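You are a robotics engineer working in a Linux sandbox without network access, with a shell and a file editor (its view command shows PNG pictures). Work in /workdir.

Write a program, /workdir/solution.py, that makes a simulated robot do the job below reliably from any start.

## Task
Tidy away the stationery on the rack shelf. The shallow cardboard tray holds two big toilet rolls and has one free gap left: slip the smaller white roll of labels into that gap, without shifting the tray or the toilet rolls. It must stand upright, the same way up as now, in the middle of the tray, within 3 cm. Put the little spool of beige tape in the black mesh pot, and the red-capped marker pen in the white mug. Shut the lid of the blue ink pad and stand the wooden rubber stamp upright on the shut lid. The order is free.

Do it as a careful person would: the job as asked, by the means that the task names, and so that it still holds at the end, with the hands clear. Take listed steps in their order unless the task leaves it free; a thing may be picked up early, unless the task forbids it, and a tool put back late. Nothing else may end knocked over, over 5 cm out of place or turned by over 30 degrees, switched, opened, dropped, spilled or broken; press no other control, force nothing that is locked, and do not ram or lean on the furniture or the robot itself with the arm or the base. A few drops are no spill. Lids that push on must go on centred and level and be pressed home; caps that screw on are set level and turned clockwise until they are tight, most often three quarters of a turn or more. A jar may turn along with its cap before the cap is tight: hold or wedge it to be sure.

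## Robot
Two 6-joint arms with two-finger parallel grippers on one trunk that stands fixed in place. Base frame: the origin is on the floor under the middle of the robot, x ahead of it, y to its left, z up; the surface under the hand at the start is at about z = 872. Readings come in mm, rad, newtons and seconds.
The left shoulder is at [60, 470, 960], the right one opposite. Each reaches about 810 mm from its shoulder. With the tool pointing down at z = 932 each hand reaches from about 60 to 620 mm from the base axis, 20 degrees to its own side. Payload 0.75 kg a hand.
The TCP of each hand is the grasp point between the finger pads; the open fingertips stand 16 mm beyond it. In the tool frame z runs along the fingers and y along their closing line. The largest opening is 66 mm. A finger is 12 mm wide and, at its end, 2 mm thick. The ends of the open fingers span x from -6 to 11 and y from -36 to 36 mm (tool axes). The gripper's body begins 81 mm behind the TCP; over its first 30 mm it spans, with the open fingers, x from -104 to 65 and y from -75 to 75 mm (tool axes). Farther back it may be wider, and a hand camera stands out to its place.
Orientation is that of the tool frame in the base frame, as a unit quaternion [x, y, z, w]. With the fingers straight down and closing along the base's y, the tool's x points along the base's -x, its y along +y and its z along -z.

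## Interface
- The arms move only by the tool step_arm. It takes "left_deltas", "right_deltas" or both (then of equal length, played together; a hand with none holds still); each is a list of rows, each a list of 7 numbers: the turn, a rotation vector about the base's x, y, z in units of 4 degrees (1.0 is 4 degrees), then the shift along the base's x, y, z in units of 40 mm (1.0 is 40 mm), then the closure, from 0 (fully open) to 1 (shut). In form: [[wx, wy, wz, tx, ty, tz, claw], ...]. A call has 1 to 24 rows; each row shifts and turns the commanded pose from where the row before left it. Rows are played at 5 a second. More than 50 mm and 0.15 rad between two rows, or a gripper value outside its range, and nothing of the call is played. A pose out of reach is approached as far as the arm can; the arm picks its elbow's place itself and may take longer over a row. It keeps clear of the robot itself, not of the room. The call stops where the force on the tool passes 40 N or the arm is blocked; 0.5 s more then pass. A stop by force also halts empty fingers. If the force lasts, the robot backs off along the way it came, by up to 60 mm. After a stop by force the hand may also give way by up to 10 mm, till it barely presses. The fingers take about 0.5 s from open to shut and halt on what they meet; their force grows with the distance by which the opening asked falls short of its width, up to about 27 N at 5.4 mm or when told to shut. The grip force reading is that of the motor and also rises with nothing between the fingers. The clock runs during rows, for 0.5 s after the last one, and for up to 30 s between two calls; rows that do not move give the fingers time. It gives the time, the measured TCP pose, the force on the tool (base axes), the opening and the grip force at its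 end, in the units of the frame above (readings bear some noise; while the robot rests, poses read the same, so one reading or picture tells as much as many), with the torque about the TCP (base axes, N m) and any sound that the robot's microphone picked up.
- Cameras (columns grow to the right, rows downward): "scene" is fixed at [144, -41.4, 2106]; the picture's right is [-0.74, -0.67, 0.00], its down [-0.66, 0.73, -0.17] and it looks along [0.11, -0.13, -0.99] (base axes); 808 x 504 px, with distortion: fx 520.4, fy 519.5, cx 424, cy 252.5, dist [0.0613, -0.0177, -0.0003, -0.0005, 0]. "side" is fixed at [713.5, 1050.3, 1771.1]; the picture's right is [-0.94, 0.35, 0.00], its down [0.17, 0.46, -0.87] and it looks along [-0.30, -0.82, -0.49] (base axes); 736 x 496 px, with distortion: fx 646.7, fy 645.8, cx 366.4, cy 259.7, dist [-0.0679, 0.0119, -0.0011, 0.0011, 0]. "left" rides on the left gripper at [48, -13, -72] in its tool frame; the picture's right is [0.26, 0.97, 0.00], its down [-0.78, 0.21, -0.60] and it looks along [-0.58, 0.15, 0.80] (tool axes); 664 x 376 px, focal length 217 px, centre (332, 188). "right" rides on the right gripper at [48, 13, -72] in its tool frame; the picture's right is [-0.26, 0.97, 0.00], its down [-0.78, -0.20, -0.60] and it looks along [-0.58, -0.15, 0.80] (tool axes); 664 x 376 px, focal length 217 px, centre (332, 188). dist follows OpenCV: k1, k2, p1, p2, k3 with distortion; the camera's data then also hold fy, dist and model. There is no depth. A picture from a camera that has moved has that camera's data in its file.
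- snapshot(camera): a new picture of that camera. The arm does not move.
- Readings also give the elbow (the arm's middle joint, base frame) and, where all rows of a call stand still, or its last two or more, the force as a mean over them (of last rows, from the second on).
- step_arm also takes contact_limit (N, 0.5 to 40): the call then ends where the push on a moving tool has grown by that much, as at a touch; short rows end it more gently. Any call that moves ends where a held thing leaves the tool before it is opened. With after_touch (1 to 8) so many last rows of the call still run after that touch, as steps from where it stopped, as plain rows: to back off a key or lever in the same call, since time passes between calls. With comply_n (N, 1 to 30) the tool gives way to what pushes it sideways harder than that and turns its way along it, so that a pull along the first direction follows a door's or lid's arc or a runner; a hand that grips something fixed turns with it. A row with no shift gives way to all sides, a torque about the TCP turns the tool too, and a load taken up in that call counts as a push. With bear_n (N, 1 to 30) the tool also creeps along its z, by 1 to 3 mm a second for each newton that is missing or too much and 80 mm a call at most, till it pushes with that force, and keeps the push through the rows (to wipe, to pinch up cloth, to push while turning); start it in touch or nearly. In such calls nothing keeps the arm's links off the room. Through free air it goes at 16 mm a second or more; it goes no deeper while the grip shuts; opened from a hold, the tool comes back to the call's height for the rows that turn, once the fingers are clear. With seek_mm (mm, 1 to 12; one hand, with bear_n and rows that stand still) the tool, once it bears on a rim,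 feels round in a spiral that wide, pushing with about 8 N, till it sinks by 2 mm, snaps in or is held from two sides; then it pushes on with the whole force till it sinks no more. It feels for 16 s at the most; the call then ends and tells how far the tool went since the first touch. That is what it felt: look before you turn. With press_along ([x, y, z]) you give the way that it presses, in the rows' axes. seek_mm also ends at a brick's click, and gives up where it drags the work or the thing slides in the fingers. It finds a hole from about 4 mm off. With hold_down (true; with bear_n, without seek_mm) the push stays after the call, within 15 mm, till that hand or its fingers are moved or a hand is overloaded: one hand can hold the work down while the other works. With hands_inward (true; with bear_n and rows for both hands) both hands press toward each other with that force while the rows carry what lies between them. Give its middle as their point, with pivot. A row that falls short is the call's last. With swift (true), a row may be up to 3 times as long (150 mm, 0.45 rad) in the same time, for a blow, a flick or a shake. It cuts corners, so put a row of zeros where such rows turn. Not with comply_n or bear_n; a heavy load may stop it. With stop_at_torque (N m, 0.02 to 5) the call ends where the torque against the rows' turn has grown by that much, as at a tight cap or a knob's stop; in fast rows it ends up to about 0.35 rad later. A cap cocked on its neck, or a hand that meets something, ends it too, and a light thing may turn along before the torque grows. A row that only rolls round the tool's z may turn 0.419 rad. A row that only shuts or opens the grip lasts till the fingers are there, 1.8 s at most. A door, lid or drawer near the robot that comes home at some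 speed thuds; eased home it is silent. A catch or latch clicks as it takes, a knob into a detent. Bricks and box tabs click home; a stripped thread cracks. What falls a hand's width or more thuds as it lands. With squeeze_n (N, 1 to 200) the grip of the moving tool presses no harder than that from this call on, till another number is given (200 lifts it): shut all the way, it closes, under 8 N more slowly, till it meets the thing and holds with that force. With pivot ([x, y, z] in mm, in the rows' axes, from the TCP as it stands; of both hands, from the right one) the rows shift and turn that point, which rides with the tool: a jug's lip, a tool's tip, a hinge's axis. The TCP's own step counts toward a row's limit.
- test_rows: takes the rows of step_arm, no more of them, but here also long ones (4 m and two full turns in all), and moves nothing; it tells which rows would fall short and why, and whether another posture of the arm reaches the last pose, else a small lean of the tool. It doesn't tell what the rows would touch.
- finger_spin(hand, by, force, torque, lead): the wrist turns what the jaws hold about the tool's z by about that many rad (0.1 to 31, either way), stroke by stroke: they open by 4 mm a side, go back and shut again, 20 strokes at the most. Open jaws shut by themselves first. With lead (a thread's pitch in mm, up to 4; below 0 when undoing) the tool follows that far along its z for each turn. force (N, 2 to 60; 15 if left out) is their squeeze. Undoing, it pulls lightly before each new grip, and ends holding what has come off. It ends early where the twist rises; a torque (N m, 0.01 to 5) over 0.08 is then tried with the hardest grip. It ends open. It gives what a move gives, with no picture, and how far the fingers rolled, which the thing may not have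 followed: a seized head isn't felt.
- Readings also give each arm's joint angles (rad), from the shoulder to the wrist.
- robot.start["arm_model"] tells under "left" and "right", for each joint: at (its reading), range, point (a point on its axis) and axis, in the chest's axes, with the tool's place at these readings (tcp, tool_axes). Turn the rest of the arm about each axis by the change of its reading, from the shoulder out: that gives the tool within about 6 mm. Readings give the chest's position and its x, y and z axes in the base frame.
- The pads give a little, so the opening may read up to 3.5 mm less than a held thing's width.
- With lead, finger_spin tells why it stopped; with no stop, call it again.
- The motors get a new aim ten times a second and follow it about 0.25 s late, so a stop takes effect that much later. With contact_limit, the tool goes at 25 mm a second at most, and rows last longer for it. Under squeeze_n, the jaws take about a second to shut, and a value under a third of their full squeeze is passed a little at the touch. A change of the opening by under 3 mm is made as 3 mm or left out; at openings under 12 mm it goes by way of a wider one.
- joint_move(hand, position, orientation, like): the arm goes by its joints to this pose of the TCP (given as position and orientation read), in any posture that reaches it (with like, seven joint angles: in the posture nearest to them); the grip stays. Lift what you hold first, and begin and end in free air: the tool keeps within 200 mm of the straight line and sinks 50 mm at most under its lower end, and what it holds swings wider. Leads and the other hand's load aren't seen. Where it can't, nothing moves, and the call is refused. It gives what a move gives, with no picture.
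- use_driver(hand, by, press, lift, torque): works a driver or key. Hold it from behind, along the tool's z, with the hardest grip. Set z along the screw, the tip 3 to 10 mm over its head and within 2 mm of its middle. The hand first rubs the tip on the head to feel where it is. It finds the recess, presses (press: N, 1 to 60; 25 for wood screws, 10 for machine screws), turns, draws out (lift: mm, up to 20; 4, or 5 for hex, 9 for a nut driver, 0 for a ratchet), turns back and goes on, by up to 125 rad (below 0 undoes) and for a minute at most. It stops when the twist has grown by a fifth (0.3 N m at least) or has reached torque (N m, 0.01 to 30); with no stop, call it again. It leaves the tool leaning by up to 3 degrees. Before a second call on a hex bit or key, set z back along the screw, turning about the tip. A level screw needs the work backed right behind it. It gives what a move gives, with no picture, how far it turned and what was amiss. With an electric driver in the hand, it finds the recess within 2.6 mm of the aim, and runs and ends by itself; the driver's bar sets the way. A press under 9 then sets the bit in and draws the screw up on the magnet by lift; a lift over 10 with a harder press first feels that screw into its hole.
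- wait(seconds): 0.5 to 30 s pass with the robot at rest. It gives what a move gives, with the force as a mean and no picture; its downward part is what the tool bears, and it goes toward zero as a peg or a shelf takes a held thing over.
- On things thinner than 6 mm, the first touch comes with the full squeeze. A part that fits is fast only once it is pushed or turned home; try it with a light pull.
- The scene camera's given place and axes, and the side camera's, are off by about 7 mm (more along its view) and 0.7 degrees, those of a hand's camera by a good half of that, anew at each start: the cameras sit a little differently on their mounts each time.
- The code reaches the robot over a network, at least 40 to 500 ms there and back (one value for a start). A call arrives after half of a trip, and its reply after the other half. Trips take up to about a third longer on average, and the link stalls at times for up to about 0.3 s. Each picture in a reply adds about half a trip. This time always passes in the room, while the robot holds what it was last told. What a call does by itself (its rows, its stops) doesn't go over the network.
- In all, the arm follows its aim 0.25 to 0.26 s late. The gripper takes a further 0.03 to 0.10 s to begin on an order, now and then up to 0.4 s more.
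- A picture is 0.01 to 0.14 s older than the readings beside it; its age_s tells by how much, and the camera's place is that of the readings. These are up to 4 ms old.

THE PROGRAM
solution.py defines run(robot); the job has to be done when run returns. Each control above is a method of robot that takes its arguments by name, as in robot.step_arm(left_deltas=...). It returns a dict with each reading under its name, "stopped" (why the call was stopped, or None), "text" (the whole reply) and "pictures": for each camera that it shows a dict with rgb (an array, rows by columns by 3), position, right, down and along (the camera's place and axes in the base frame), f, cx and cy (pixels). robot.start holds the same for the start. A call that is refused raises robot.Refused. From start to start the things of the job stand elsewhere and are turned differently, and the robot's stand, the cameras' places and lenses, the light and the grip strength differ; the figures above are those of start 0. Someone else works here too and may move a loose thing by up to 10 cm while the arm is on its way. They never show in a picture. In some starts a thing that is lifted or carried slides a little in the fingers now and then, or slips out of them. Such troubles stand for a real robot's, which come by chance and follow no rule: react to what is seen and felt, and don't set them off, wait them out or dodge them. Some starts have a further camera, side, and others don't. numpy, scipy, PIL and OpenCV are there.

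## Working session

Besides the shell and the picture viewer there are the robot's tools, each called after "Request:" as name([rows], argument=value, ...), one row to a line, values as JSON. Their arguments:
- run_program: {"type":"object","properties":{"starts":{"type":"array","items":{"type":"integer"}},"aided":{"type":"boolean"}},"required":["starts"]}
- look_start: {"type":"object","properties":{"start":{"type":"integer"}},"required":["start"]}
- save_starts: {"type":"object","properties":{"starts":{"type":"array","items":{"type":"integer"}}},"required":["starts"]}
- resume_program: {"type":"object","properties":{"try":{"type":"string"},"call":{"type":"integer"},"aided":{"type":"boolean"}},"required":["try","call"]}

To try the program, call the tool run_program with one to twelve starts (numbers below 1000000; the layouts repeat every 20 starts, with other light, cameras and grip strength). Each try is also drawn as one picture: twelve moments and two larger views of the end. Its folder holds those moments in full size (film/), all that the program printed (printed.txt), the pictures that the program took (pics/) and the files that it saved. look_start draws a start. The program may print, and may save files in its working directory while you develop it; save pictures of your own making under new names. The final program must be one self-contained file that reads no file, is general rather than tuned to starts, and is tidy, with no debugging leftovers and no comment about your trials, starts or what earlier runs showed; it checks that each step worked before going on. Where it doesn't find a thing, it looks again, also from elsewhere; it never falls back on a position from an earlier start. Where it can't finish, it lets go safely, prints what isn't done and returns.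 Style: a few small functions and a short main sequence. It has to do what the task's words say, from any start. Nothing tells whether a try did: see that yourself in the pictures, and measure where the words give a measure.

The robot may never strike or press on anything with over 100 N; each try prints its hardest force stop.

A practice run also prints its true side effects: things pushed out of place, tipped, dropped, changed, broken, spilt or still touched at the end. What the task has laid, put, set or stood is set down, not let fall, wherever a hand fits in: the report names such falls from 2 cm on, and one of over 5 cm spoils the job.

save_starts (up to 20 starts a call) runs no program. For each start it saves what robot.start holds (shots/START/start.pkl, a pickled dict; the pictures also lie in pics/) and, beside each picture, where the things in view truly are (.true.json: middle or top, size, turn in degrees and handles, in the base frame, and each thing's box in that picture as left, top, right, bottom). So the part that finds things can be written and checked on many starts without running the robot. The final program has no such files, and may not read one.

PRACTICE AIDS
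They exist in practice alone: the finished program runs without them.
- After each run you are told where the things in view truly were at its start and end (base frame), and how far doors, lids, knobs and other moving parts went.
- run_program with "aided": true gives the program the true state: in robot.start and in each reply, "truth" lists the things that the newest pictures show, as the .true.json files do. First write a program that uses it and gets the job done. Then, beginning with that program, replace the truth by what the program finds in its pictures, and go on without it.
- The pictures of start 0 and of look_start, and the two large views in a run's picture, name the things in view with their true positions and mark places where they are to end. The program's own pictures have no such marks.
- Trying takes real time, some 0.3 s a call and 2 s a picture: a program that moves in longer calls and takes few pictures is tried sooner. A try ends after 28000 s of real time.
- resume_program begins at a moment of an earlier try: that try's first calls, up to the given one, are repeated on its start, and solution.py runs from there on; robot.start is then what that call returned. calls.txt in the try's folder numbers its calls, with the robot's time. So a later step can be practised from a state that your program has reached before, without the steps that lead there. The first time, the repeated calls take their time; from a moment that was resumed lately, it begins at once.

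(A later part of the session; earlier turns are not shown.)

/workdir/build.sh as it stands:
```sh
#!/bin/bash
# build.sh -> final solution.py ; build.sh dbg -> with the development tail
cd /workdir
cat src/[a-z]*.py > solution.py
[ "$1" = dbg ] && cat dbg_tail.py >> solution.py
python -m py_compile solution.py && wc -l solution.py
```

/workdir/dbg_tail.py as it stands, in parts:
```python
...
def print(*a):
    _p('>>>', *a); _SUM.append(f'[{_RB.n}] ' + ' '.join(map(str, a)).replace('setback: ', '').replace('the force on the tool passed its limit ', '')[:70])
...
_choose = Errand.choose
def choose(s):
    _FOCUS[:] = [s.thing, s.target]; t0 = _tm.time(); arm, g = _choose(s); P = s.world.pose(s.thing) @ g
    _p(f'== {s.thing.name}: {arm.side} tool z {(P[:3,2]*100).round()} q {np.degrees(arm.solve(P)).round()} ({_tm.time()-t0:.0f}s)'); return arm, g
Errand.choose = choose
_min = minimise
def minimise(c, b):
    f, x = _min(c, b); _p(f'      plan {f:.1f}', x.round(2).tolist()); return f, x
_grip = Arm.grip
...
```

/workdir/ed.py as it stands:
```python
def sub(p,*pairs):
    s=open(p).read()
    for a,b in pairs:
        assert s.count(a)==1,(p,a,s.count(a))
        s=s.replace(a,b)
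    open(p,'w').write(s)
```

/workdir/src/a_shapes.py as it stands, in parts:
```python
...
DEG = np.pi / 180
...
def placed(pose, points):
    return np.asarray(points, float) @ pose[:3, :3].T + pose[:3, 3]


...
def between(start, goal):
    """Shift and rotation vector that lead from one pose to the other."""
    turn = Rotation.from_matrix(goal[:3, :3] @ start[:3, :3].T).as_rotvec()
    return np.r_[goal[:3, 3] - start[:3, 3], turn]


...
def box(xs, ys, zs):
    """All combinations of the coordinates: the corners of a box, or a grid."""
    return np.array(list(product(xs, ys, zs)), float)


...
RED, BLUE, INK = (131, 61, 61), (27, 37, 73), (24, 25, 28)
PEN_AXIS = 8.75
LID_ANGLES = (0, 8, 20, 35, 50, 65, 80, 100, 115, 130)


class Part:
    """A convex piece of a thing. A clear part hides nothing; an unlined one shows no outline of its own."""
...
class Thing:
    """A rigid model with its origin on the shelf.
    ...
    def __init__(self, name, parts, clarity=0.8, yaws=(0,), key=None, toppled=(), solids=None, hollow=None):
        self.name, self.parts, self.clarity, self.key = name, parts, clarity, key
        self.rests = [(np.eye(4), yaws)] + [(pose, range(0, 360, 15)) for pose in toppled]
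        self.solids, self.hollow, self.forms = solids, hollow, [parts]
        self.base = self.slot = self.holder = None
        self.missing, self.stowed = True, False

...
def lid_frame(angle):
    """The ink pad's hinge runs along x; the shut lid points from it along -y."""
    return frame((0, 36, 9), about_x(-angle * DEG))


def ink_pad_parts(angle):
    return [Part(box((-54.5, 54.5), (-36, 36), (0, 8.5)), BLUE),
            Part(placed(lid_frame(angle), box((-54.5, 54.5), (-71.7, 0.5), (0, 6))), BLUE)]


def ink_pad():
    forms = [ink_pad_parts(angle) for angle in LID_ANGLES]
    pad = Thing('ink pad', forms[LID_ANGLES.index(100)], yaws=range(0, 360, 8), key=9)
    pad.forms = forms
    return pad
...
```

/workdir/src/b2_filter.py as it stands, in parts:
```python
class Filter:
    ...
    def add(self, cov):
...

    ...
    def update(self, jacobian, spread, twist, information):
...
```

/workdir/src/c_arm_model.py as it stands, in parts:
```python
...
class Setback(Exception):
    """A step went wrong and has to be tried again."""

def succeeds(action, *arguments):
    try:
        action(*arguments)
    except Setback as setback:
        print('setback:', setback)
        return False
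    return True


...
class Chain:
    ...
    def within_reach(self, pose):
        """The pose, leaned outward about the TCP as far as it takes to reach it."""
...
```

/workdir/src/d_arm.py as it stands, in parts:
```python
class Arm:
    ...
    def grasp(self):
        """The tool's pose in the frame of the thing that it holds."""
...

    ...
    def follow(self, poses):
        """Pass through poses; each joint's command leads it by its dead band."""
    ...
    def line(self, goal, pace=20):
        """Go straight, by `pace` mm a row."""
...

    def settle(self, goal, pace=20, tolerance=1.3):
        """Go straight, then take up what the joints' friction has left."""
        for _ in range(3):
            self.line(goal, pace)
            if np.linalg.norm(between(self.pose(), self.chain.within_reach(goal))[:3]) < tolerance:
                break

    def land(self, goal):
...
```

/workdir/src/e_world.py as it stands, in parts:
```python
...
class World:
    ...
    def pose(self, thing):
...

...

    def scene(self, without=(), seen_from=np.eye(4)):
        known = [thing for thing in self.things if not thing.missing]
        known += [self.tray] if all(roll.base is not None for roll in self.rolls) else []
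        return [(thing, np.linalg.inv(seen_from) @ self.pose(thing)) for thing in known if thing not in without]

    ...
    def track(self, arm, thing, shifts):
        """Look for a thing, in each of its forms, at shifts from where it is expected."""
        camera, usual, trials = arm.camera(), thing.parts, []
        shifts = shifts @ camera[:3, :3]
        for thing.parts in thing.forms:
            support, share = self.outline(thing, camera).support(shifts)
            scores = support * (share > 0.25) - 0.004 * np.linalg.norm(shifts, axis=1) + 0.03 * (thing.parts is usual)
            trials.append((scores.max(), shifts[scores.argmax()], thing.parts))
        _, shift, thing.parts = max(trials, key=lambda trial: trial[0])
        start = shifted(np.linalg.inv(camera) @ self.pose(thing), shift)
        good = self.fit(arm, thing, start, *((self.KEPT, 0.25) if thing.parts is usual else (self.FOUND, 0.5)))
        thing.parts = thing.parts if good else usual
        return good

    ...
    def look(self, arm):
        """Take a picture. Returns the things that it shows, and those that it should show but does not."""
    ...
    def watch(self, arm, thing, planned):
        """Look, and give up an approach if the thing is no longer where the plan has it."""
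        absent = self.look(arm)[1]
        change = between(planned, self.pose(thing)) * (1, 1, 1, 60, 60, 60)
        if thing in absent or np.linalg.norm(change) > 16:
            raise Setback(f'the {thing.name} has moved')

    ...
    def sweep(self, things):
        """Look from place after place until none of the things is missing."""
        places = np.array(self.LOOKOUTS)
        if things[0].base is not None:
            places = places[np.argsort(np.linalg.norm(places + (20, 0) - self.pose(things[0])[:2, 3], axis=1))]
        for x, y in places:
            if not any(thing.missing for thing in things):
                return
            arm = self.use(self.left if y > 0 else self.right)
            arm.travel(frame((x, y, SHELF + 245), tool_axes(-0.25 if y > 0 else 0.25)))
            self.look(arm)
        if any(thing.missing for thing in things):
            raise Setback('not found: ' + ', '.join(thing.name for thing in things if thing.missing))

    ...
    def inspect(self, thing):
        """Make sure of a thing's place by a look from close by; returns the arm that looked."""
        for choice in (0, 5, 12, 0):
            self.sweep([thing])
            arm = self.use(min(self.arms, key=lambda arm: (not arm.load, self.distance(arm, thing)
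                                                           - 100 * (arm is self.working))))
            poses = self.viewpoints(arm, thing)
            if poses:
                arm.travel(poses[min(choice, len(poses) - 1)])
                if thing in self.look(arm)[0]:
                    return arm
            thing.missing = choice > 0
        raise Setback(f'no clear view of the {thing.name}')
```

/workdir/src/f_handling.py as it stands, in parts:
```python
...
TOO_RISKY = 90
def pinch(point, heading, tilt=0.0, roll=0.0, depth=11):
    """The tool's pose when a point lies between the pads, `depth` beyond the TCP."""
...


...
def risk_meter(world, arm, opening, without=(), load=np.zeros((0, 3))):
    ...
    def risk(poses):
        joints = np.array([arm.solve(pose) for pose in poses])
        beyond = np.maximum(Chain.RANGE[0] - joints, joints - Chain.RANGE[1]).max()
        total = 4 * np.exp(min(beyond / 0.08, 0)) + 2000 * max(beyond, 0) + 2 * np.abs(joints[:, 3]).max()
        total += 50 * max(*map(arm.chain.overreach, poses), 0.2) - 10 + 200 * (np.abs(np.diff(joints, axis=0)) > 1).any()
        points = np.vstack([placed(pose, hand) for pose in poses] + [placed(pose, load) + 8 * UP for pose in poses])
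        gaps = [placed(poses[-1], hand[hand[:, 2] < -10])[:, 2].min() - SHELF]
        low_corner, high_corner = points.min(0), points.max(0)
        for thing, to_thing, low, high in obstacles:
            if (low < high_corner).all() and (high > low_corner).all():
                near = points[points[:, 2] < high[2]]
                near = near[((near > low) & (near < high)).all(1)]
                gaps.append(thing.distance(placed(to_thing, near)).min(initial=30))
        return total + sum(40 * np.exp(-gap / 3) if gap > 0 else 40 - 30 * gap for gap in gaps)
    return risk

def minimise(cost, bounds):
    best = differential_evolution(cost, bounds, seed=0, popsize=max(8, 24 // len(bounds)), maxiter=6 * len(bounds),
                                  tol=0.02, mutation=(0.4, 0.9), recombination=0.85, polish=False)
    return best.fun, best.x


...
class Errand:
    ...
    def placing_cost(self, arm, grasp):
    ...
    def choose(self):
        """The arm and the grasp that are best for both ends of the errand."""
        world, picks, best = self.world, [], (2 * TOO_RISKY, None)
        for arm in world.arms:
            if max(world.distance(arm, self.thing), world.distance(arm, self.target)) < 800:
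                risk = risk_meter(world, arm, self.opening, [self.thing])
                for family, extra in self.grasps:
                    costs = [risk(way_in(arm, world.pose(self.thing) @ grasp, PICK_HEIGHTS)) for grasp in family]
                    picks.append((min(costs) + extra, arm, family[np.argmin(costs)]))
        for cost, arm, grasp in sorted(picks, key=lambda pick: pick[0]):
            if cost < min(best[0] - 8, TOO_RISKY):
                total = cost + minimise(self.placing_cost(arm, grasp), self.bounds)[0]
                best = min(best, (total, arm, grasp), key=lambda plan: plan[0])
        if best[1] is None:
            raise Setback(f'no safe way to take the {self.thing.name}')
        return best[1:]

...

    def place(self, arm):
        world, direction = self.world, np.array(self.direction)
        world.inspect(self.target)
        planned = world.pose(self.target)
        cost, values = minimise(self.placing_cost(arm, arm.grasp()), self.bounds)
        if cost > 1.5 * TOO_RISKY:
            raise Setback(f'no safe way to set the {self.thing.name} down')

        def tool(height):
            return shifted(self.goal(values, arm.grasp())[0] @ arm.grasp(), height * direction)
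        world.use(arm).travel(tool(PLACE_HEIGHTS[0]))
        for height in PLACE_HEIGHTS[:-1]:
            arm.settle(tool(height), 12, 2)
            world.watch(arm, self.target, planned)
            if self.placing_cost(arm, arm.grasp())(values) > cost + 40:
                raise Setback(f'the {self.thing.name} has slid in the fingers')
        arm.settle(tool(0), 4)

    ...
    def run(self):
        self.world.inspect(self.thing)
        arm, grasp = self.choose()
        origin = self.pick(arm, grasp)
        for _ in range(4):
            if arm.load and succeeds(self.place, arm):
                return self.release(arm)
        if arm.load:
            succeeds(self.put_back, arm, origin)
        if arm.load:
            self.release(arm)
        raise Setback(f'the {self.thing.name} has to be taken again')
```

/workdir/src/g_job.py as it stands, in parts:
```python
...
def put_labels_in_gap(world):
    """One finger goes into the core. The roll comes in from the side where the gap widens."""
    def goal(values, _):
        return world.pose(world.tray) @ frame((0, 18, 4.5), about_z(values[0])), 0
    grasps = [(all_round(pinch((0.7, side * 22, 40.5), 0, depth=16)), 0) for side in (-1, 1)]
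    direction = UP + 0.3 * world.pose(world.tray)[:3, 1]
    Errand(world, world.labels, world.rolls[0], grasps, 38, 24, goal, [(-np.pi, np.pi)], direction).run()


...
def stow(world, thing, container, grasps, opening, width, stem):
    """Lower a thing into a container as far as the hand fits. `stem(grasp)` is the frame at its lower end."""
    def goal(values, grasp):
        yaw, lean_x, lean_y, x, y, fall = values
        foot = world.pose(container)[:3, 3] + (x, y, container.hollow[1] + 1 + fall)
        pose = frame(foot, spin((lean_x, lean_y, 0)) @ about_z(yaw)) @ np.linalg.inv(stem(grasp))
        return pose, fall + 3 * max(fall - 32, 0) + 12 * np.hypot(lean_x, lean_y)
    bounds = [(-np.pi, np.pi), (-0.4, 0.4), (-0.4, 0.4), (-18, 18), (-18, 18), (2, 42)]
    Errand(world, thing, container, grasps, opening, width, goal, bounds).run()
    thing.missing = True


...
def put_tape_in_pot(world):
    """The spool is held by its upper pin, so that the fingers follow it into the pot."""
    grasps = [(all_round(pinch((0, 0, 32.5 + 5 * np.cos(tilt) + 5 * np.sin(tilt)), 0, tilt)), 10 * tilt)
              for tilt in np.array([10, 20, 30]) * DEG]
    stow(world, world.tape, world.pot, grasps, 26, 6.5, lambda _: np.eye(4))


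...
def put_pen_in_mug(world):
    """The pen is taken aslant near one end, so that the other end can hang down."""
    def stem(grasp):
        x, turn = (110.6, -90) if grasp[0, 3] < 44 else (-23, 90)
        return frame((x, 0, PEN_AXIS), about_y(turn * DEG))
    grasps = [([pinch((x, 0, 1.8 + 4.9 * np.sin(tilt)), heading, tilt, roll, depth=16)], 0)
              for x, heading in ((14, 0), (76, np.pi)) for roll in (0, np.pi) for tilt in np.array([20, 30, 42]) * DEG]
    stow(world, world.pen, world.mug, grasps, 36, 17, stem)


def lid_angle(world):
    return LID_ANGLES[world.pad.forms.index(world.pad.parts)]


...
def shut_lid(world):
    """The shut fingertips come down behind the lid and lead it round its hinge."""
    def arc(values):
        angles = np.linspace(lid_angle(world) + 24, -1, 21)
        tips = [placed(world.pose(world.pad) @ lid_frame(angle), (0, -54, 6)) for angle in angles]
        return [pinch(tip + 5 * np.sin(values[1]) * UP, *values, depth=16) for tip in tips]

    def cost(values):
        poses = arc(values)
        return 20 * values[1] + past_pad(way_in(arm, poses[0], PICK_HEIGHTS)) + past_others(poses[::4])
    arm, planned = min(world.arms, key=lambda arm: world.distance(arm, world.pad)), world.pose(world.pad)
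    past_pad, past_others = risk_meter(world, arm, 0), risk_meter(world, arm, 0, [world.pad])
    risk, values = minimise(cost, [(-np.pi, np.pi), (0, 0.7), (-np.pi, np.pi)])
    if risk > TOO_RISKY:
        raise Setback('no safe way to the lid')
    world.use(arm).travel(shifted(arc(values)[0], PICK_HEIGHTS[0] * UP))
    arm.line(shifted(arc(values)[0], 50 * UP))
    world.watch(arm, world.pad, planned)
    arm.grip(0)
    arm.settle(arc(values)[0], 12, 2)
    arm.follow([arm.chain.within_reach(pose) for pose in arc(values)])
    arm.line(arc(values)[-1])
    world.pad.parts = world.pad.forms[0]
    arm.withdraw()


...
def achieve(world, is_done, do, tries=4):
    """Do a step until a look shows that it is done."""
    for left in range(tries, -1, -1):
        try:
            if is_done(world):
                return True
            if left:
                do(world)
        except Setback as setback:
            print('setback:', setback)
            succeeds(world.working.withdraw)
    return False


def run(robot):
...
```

```bash
cd /workdir && python -c "
import cv2,numpy as np
ims=[cv2.imread(f'runs/009_start2/ov_{n}.jpg') for n in (344,347,350,354)]
cv2.imwrite('my/a.jpg',np.vstack([np.hstack(ims[:2]),np.hstack(ims[2:])]))
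"; for s in 0 1 3; do grep -n -A32 "== marker pen" runs/009_start$s/dbg.txt | cut -c1-170 | head -36; done
```

```text
114:== marker pen: right tool z [ 34.   1. -94.] q [ 11. -18. 146. -12.  32.  11.] (3s)
115-[127] r3 [ 325. -438.  952.] w66 1s: mark .67/1.0
116-        T mark [ 361. -442.  881.] tilt 0/0 err [-3.1  3.8 -0.1] | mug [ 423. -569.  919.] tilt 0/0 err [-4.6  3.8  0.4]
117-   [128] grip 36 -> 35.9
118-[130] r3 [ 328. -439.  922.] w36 0s: mark .63/1.0
119-        T mark [ 361. -442.  881.] tilt 0/0 err [-3.1  3.8 -0.1] | mug [ 423. -569.  919.] tilt 0/0 err [-4.6  3.8  0.4]
120-   [131] settle x1 err [-0.   0.9 -1.1] F[ 1. -0.  8.]
121-   [133] settle x1 err [ 0.9 -0.4 -0.8] F[-0. -2. 10.]
122-[134] r3 [ 328. -439.  891.] w36 0s: mark .57/1.0
123-        T mark [ 361. -442.  881.] tilt 0/0 err [-3.1  3.7 -0.1] | mug [ 423. -569.  919.] tilt 0/0 err [-4.6  3.8  0.4]
124-   [135] grip 0 -> 19.2
125-[137] r3 [ 329. -439.  905.] w19 0s: mark .50/.6
126-        T mark [ 362. -443.  895.] tilt 3/2 err [-3.   3.6 -0.2] | mug [ 423. -569.  919.] tilt 0/0 err [-4.6  3.8  0.4]
127-[140] r3 [ 350. -590. 1073.] w19 1s: mug .58/.9 !mark .40/.6
128-        T mark [ 369. -616. 1052.] tilt 21/21 err [-5.9  4.9  0.7] | mug [ 423. -569.  919.] tilt 0/0 err [-4.4  4.1  0.4]
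129-      plan 6.8 [-2.56, -0.05, 0.05, -12.32, -10.87, 2.06]
130-   [142] settle x1 err [ 0.1 -1.2 -0.1] F[ 1. -0.  6.]
131-[143] r3 [ 402. -581. 1094.] w19 1s: mark .52/.6 toil .64/.7 toil .69/.8 ink  .71/.7@0 mug .69/.4 mesh .54/.7 stam .65/1.0
132-        T mark [ 412. -581. 1061.] tilt 86/86 err [-4.3  4.8  2.1] | mug [ 423. -569.  919.] tilt 0/0 err [-3.8  4.8  0.4]
133-   [144] settle x1 err [0.3 0.2 0.4] F[-0. -2.  6.]
134-[145] r3 [ 404. -576. 1058.] w19 1s: mark .53/.5 toil .65/.8 toil .60/.7 ink  .65/.5@0 mug .67/.4 mesh .51/.7 stam .64/1.0
135-        T mark [ 414. -576. 1026.] tilt 86/86 err [-4.4  5.   1.6] | mug [ 423. -569.  919.] tilt 0/0 err [-3.6  5.   0.4]
136-   [147] settle x2 err [-0.7 -0.  -1.2] F[  8. -11.  -0.]
137-[148] r3 [ 403. -576. 1022.] w19 1s: mark .56/.4 toil .62/.8 toil .53/.7 ink  .60/.5@0 mesh .44/.6 stam .65/.8
138-        T mark [ 413. -576.  989.] tilt 86/87 err [-3.4  5.8  1.8] | mug [ 423. -569.  919.] tilt 0/0 err [-3.5  5.2  0.4]
139-   [149] settle x1 err [ 0.1 -0.  -0.3] F[-0. -3.  5.]
140-[150] r3 [ 403. -576.  995.] w19 1s: mark .58/.4 toil .51/.8 toil .48/.7 ink  .64/.5@0 mug .62/.3 mesh .40/.4 stam .66/.5
141-        T mark [ 413. -577.  963.] tilt 85/87 err [-3.5  7.   0.4] | mug [ 423. -569.  919.] tilt 0/0 err [-3.3  5.2  0.4]
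142-   [151] settle x1 err [0.3 0.7 1.1] F[-2. -1.  5.]
143-   [152] grip 31 -> 31.1
144-   [155] grip 66.0 -> 65.9
145-[157] r3 [ 432. -579. 1043.] w66 1s: mug .50/1.0
146-        T mark [ 410. -582.  946.] tilt 90/86 err [ 0.8 10.8  7.2] | mug [ 423. -569.  919.] tilt 0/0 err [-3.2  5.3  0.5]
144:== marker pen: right tool z [ 32. -13. -94.] q [ -2. -12. 140. -12.  33.  31.] (3s)
145-[164] r3 [ 356. -504.  952.] w66 1s: mug .39/.6 mark .74/1.0
146-        T mark [ 387. -517.  881.] tilt 0/0 err [-0.1 -0.5 -0. ] | mug [ 557. -516.  919.] tilt 0/0 err [ 0.3 -2.8  0.1]
147-   [165] grip 36 -> 36.0
148-[167] r3 [ 356. -506.  919.] w36 0s: mark .73/1.0
149-        T mark [ 387. -517.  881.] tilt 0/0 err [-0.1 -0.5 -0. ] | mug [ 557. -516.  919.] tilt 0/0 err [ 0.2 -2.8  0.2]
150-   [168] settle x1 err [ 0.6 -0.2 -0.3] F[ 1. -1.  7.]
151-   [170] settle x1 err [ 0.6 -0.4  1.1] F[0. 2. 7.]
152-[171] r3 [ 357. -506.  894.] w36 1s: mark .66/1.0
153-        T mark [ 387. -517.  881.] tilt 0/0 err [-0.1 -0.5 -0. ] | mug [ 557. -516.  919.] tilt 0/0 err [ 0.2 -2.8  0.2]
154-   [172] grip 0 -> 15.6
155-[174] r3 [ 357. -506.  908.] w16 0s: mark .56/.6
156-        T mark [ 387. -518.  896.] tilt 3/1 err [-0.5  0.6  1.2] | mug [ 557. -516.  919.] tilt 0/0 err [ 0.2 -2.8  0.2]
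157-[177] r3 [ 622. -485. 1074.] w16 1s: mark .51/.6 mug .59/1.0
158-        T mark [ 647. -503. 1058.] tilt 12/16 err [-2.2 -0.9  0.8] | mug [ 557. -516.  919.] tilt 0/0 err [ 0.1 -2.8  0.2]
159-      plan 6.2 [0.88, -0.01, 0.01, -14.78, -5.82, 2.02]
160-   [179] settle x1 err [ 0.1 -0.4 -0.7] F[-0.  1.  4.]
161-[180] r3 [ 536. -535. 1095.] w16 1s: mark .51/.6 toil .68/.8 ink  .70/.7@0 mug .67/.4 mesh .58/.8 stam .53/1.0
162-        T mark [ 542. -523. 1060.] tilt 88/89 err [ 0.4 -4.   3.6] | mug [ 557. -516.  919.] tilt 0/0 err [ 1.1 -2.2  0.1]
163-   [182] settle x2 err [ 0.6 -0.7 -1.6] F[2. 0. 4.]
164-[183] r3 [ 538. -532. 1057.] w16 1s: mark .61/.5 toil .54/.4 toil .68/.8 ink  .66/.5@0 mug .68/.3 mesh .62/.8 stam .56/1.0
165-        T mark [ 544. -520. 1022.] tilt 88/89 err [ 0.4 -4.2  3.2] | mug [ 557. -516.  919.] tilt 0/0 err [ 1.3 -2.2  0.1]
166-   [184] settle x1 err [-0.1  0.8  1.2] F[ 0. -2.  4.]
167-[185] r3 [ 538. -530. 1025.] w16 1s: mark .58/.4 toil .53/.6 toil .62/.7 ink  .62/.3@0 mesh .60/.8 stam .53/.8
168-        T mark [ 543. -519.  990.] tilt 87/89 err [ 1.5 -4.3  3.3] | mug [ 557. -516.  919.] tilt 0/0 err [ 1.3 -2.1  0.1]
169-   [186] settle x1 err [-0.5  0.2 -0.2] F[ 1. -2.  4.]
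170-[187] r3 [ 537. -530.  995.] w16 1s: mark .60/.3 toil .49/.7 toil .54/.6 ink  .63/.3@0 mug .57/.4 mesh .61/.7 stam .45/.6
171-        T mark [ 542. -519.  960.] tilt 87/89 err [ 1.2 -4.2  3.5] | mug [ 557. -516.  919.] tilt 0/0 err [ 1.4 -2.1  0.2]
172-   [188] settle x1 err [0.2 0.3 0.1] F[-1. -2.  5.]
173-   [189] grip 31 -> 30.6
174-   [192] grip 66.0 -> 65.7
175-[194] r3 [ 575. -533. 1041.] w66 1s: mug .58/1.0
176-        T mark [ 541. -522.  946.] tilt 90/89 err [ 3.6 -1.   6.1] | mug [ 557. -516.  919.] tilt 0/0 err [ 1.1 -2.2  0.2]
150:== marker pen: right tool z [-20. -28. -94.] q [-16.   2. 125. -18.  65. 117.] (3s)
151-[165] r3 [ 321. -609.  951.] w66 0s: mark .61/.9
152-        T mark [ 293. -632.  881.] tilt 0/0 err [10.5 -0.1 -0. ] | mug [ 549. -620.  919.] tilt 0/0 err [12.1  2.8  0.4]
153-   [166] grip 36 -> 35.7
154-[168] r3 [ 322. -607.  918.] w36 0s: mark .59/1.0
155-        T mark [ 293. -632.  881.] tilt 0/0 err [10.5 -0.1 -0. ] | mug [ 549. -620.  919.] tilt 0/0 err [12.1  2.8  0.4]
156-   [169] settle x1 err [-0.8  0.7 -0.4] F[ 2. -1.  7.]
157-   [172] settle x2 err [0.  1.  0.4] F[10. -4. -4.]
158-[173] r3 [ 321. -607.  893.] w36 0s: mark .54/1.0
159-        T mark [ 293. -632.  881.] tilt 0/0 err [10.5 -0.1 -0. ] | mug [ 549. -620.  919.] tilt 0/0 err [12.1  2.8  0.4]
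160-   [174] grip 0 -> 19.2
161-[176] r3 [ 321. -606.  907.] w19 0s: mark .49/.7
162-        T mark [ 291. -631.  895.] tilt 0/1 err [10.4 -0.3  0. ] | mug [ 549. -620.  919.] tilt 0/0 err [12.1  2.8  0.4]
163-[179] r3 [ 629. -595. 1045.] w19 1s: mark .46/.8 mug .50/1.0
164-        T mark [ 637. -621. 1028.] tilt 20/16 err [10.6  2.5 -0.8] | mug [ 549. -620.  919.] tilt 0/0 err [12.4  2.8  0.4]
165-      plan 5.8 [1.49, 0.02, 0.01, 12.56, 6.59, 2.02]
166-   [182] settle x1 err [-0.8  0.  -0.4] F[30.  3.  5.]
167-[183] r3 [ 573. -599. 1097.] w19 1s: mark .46/.7 mug .56/.4
168-        T mark [ 560. -612. 1064.] tilt 89/88 err [14.   1.4  0. ] | mug [ 549. -620.  919.] tilt 0/0 err [12.1  2.8  0.4]
169-   [184] settle x1 err [0.4 0.2 1.5] F[4. 2. 6.]
170-[185] r3 [ 573. -600. 1062.] w19 0s: mark .54/.6 mug .59/.4
171-        T mark [ 560. -613. 1028.] tilt 89/88 err [13.5  2.6  0.7] | mug [ 549. -620.  919.] tilt 0/0 err [12.1  2.8  0.4]
172-   [186] settle x1 err [ 0.1 -0.4  1.2] F[3. 0. 5.]
173-[187] r3 [ 573. -601. 1026.] w19 1s: mark .56/.4 mug .55/.3
174-        T mark [ 560. -615.  993.] tilt 90/89 err [13.8  2.6  0.4] | mug [ 549. -620.  919.] tilt 0/0 err [12.1  2.8  0.4]
175-   [188] settle x1 err [ 0.  -0.1 -1. ] F[ 3. -1.  5.]
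176-[189] r3 [ 573. -600.  995.] w19 1s: mark .55/.3 mug .53/.4
177-        T mark [ 560. -614.  963.] tilt 90/89 err [14.   1.9 -0.7] | mug [ 549. -620.  919.] tilt 0/0 err [12.1  2.8  0.4]
178-   [190] settle x1 err [-0.4 -0.1  0.3] F[4. 0. 5.]
179-   [191] grip 31 -> 30.9
180-   [194] grip 66.0 -> 65.7
181-[196] r3 [ 542. -626. 1043.] w66 1s: mug .47/1.0
182-        T mark [ 559. -614.  946.] tilt 90/89 err [14.5  2.1  6.5] | mug [ 549. -620.  919.] tilt 0/0 err [12.1  2.8  0.4]
```

View /workdir/my/a.jpg

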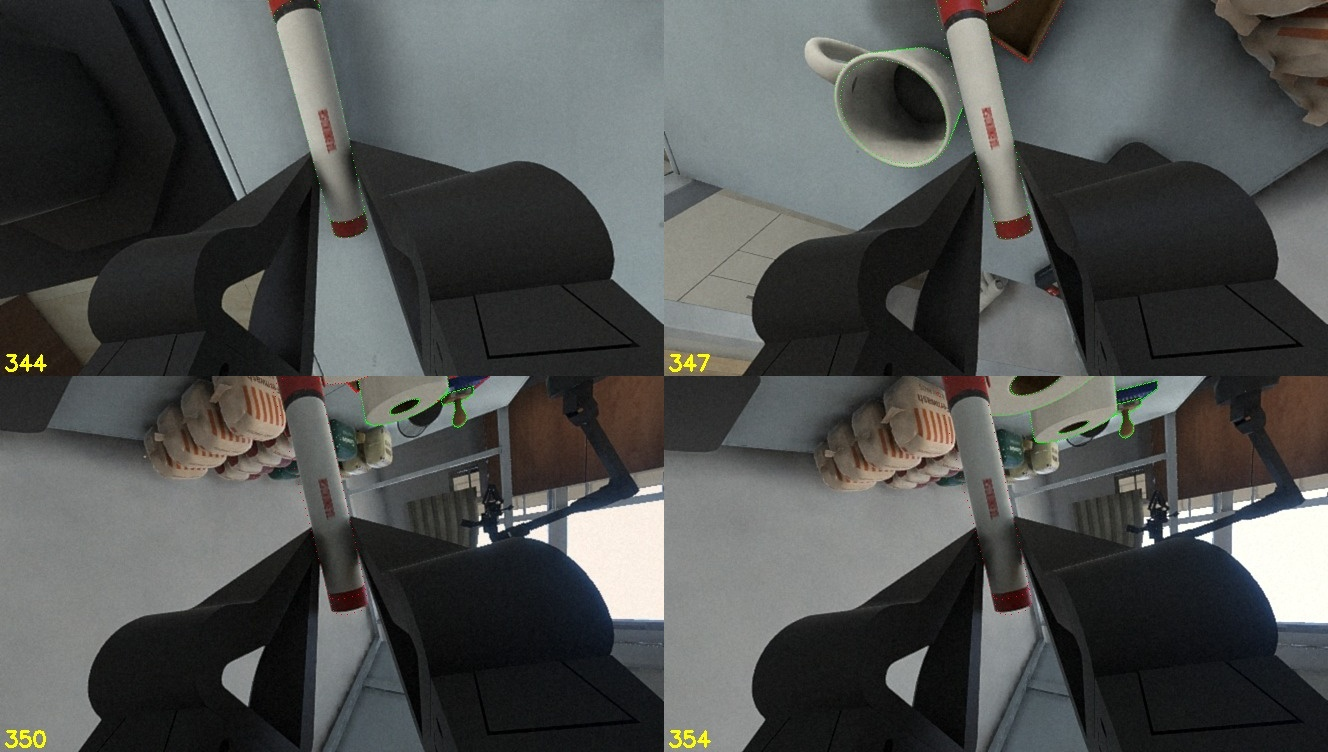

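```bash
cd /workdir && cat > e1.py <<'EOF'
from ed import sub
sub('src/a_shapes.py',
("LID_ANGLES = (0, 8, 20, 35, 50, 65, 80, 100, 115, 130)\n", ""),
("self.solids, self.hollow, self.forms = solids, hollow, [parts]", "self.solids, self.hollow, self.forms = solids, hollow, {None: parts}"),
('''def ink_pad_parts(angle):
    return [Part(box((-54.5, 54.5), (-36, 36), (0, 8.5)), BLUE),
            Part(placed(lid_frame(angle), box((-54.5, 54.5), (-71.7, 0.5), (0, 6))), BLUE)]


def ink_pad():
    forms = [ink_pad_parts(angle) for angle in LID_ANGLES]
    pad = Thing('ink pad', forms[LID_ANGLES.index(100)], yaws=range(0, 360, 8), key=9)
''','''def ink_pad_forms(*angles):
    base, lid = box((-54.5, 54.5), (-36, 36), (0, 8.5)), box((-54.5, 54.5), (-71.7, 0.5), (0, 6))
    return {angle: [Part(base, BLUE), Part(placed(lid_frame(angle), lid), BLUE)] for angle in angles}


def ink_pad():
    forms = ink_pad_forms(80, 100, 115, 130)
    pad = Thing('ink pad', forms[100], yaws=range(0, 360, 8), key=9)
'''))
sub('src/c_arm_model.py',
('''def succeeds(''','''class Lost(Setback):
    """A thing is nowhere to be seen."""


def succeeds('''))
sub('src/d_arm.py',
('''        for _ in range(3):
            self.line(goal, pace)
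            if np.linalg.norm(between(self.pose(), self.chain.within_reach(goal))[:3]) < tolerance:
                break
''','''        for limit in (12, 4.5, 4.5):
            self.line(goal, pace)
            miss = np.linalg.norm(between(self.pose(), self.chain.within_reach(goal))[:3])
            if miss < tolerance:
                break
            if miss > limit:
                raise Setback('something holds the hand up')
'''))
sub('src/e_world.py',
("for thing.parts in thing.forms:", "for thing.parts in thing.forms.values():"),
('''    def scene(self''','''    def doubt(self, thing, sigma):
        """Allow for a thing having been nudged."""
        self.belief.cov[thing.slot, thing.slot] += np.diag(np.square([sigma, sigma, 0, 0, 0, sigma * DEG * bool(thing.key)]))

    def scene(self'''),
('''        absent = self.look(arm)[1]
''','''        self.doubt(thing, 1)
        absent = self.look(arm)[1]
'''),
("raise Setback('not found: '", "raise Lost('not found: '"),
('''        for choice in (0, 5, 12, 0):
''','''        self.doubt(thing, 4)
        for choice in (0, 5, 12, 0):
'''))
sub('src/f_handling.py',
("else 40 - 30 * gap for gap", "else 150 - 30 * gap for gap"),
('''def minimise(cost, bounds):
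    best = differential_evolution(cost, bounds, seed=0, popsize=max(8, 24 // len(bounds)), maxiter=6 * len(bounds),
''','''def minimise(cost, bounds, start=None):
    best = differential_evolution(cost, bounds, x0=start, seed=0, popsize=max(8, 24 // len(bounds)), maxiter=6 * len(bounds),
'''),
('''                total = cost + minimise(self.placing_cost(arm, grasp), self.bounds)[0]
                best = min(best, (total, arm, grasp), key=lambda plan: plan[0])
''','''                placing, values = minimise(self.placing_cost(arm, grasp), self.bounds)
                if placing < TOO_RISKY and cost + placing < best[0]:
                    best = cost + placing, arm, grasp, values
'''),
('''"""The arm and the grasp that are best for both ends of the errand."""''','''"""The arm, the grasp and the goal's values that are best for both ends of the errand."""'''),
("def place(self, arm):", "def place(self, arm, values):"),
('''self.placing_cost(arm, arm.grasp()), self.bounds)
        if cost > 1.5 * TOO_RISKY:''','''self.placing_cost(arm, arm.grasp()), self.bounds, values)
        if cost > TOO_RISKY + 20:'''),
("arm, grasp = self.choose()", "arm, grasp, values = self.choose()"),
("succeeds(self.place, arm)", "succeeds(self.place, arm, values)"))
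sub('src/g_job.py',
("pinch((0.7, side * 22, 40.5)", "pinch((-1.2, side * 22, 40)"),
("return pose, fall + 3 * max(fall - 32, 0) + 12 * np.hypot(lean_x, lean_y)", "return pose, 0.6 * fall + 2 * max(fall - 38, 0) + 12 * np.hypot(lean_x, lean_y) + 0.3 * np.hypot(x, y)"),
("(-18, 18), (2, 42)]", "(-18, 18), (2, 46)]"),
("32.5 + 5 * np.cos(tilt)", "32 + 5 * np.cos(tilt)"),
("grasps, 26, 6.5,", "grasps, 18, 6.5,"),
("heading, tilt, roll, depth=16)], 0)", "heading, tilt, roll, depth=16)], 8 * roll)"),
('''    return LID_ANGLES[world.pad.forms.index(world.pad.parts)]''', '''    return next(angle for angle, parts in world.pad.forms.items() if parts is world.pad.parts)'''),
('''    arm.follow([arm.chain.within_reach(pose) for pose in arc(values)])
''','''    world.pad.forms.update(ink_pad_forms(0, 25, 45, 65))
    arm.follow([arm.chain.within_reach(pose) for pose in arc(values)])
'''),
('''            succeeds(world.working.withdraw)
''','''            succeeds(world.working.withdraw)
            if isinstance(setback, Lost):
                break
'''))
sub('dbg_tail.py',
("arm, g = _choose(s)", "arm, g, v = _choose(s)"), ("return arm, g\n", "return arm, g, v\n"),
("def minimise(c, b):\n    f, x = _min(c, b)", "def minimise(c, b, *a):\n    f, x = _min(c, b, *a)"))
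EOF
python e1.py && cat shots/3/pics/*right*.true.json 2>/dev/null | head -c 1500; ls shots/3 shots/3/pics; grep -h -i "lid" runs/009_start0/*.txt | head -5
```

```text
{"time_s": 0.0, "things": [{"name": "label roll", "centre": [284.0, -342.0, 898.0], "size": [66.0, 66.0, 52.0], "yaw": 8.0, "tilt": 0, "foot_top_z": [872.0, 924.0], "box": [330, 0, 389, 27]}, {"name": "delivery tray", "top": [470.0, -306.0, 876.0], "size": [294.0, 154.0], "yaw": -90.0}, {"name": "tape roll on its spool", "centre": [270.0, -183.0, 893.0], "size": [50.0, 50.0, 42.0], "yaw": -169.0, "tilt": 0, "foot_top_z": [872.0, 914.0]}, {"name": "pen pot", "centre": [546.0, -46.0, 921.0], "size": [80.0, 80.0, 98.0], "yaw": 151.0, "tilt": 0, "foot_top_z": [872.0, 970.0], "box": [553, 84, 664, 129]}, {"name": "marker pen", "centre": [293.0, -632.0, 881.0], "size": [135.0, 20.0, 18.0], "yaw": 53.0, "tilt": 0, "foot_top_z": [872.0, 890.0], "box": [117, 64, 221, 106]}, {"name": "mug", "centre": [556.0, -637.0, 919.0], "size": [116.0, 78.0, 95.0], "yaw": -67.0, "tilt": 0, "foot_top_z": [872.0, 967.0], "handles": [[576.0, -686.0, 927.0]], "box": [251, 186, 286, 245]}, {"name": "ink pad lid", "centre": [423.0, 112.0, 916.0], "handles": [[427.0, 111.0, 951.0]], "moves": "turns", "axis": [0.25, 0.97, 0.0], "pivot": [411.0, 115.0, 881.0], "now": 100.2, "shut_open": [0.0, 180.0]}, {"name": "rubber stamp", "centre": [271.0, -89.0, 911.0], "size": [62.0, 32.0, 78.0], "yaw": -6.0, "tilt": 0, "foot_top_z": [872.0, 950.0], "handles": [[271.0, -89.0, 933.0]]}, {"name": "ink pad", "centre": [376.0, 124.0, 879.0], "size": [110.0, 72.0, 14.0], "yaw": -105.0, "tilt": 0, "foot_top_z": [872.0, 886.shots/3:
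pics
start.pkl

shots/3/pics:
000_left.json
000_left.png
000_left.true.json
000_right.json
000_right.png
000_right.true.json
000_scene.json
000_scene.png
000_scene.true.json
000_side.json
000_side.png
000_side.true.json
>>> setback: the lid is not shut
>>> setback: the lid is not shut
>>> setback: the lid is not shut
>>> setback: the lid is not shut
>>> setback: the lid is not shut
```

```bash
cd /workdir && python - <<'EOF'
import json,glob
out=[]
for s in range(20):
    v=set()
    for f in glob.glob(f'shots/{s}/pics/*.true.json'):
        for t in json.load(open(f))['things']:
            if t['name']=='ink pad lid': v.add(t['now'])
    out.append((s,v))
print(out)
EOF
./build.sh dbg
```

```text
[(0, {100.2}), (1, {100.2}), (2, {100.2}), (3, {100.2}), (4, {100.2}), (5, {100.2}), (6, {100.2}), (7, {100.2}), (8, {100.2}), (9, {100.2}), (10, {100.2}), (11, {100.2}), (12, {100.2}), (13, {100.2}), (14, {100.2}), (15, {100.2}), (16, {100.2}), (17, {100.2}), (18, {100.2}), (19, {100.2})]
1232 solution.py
```

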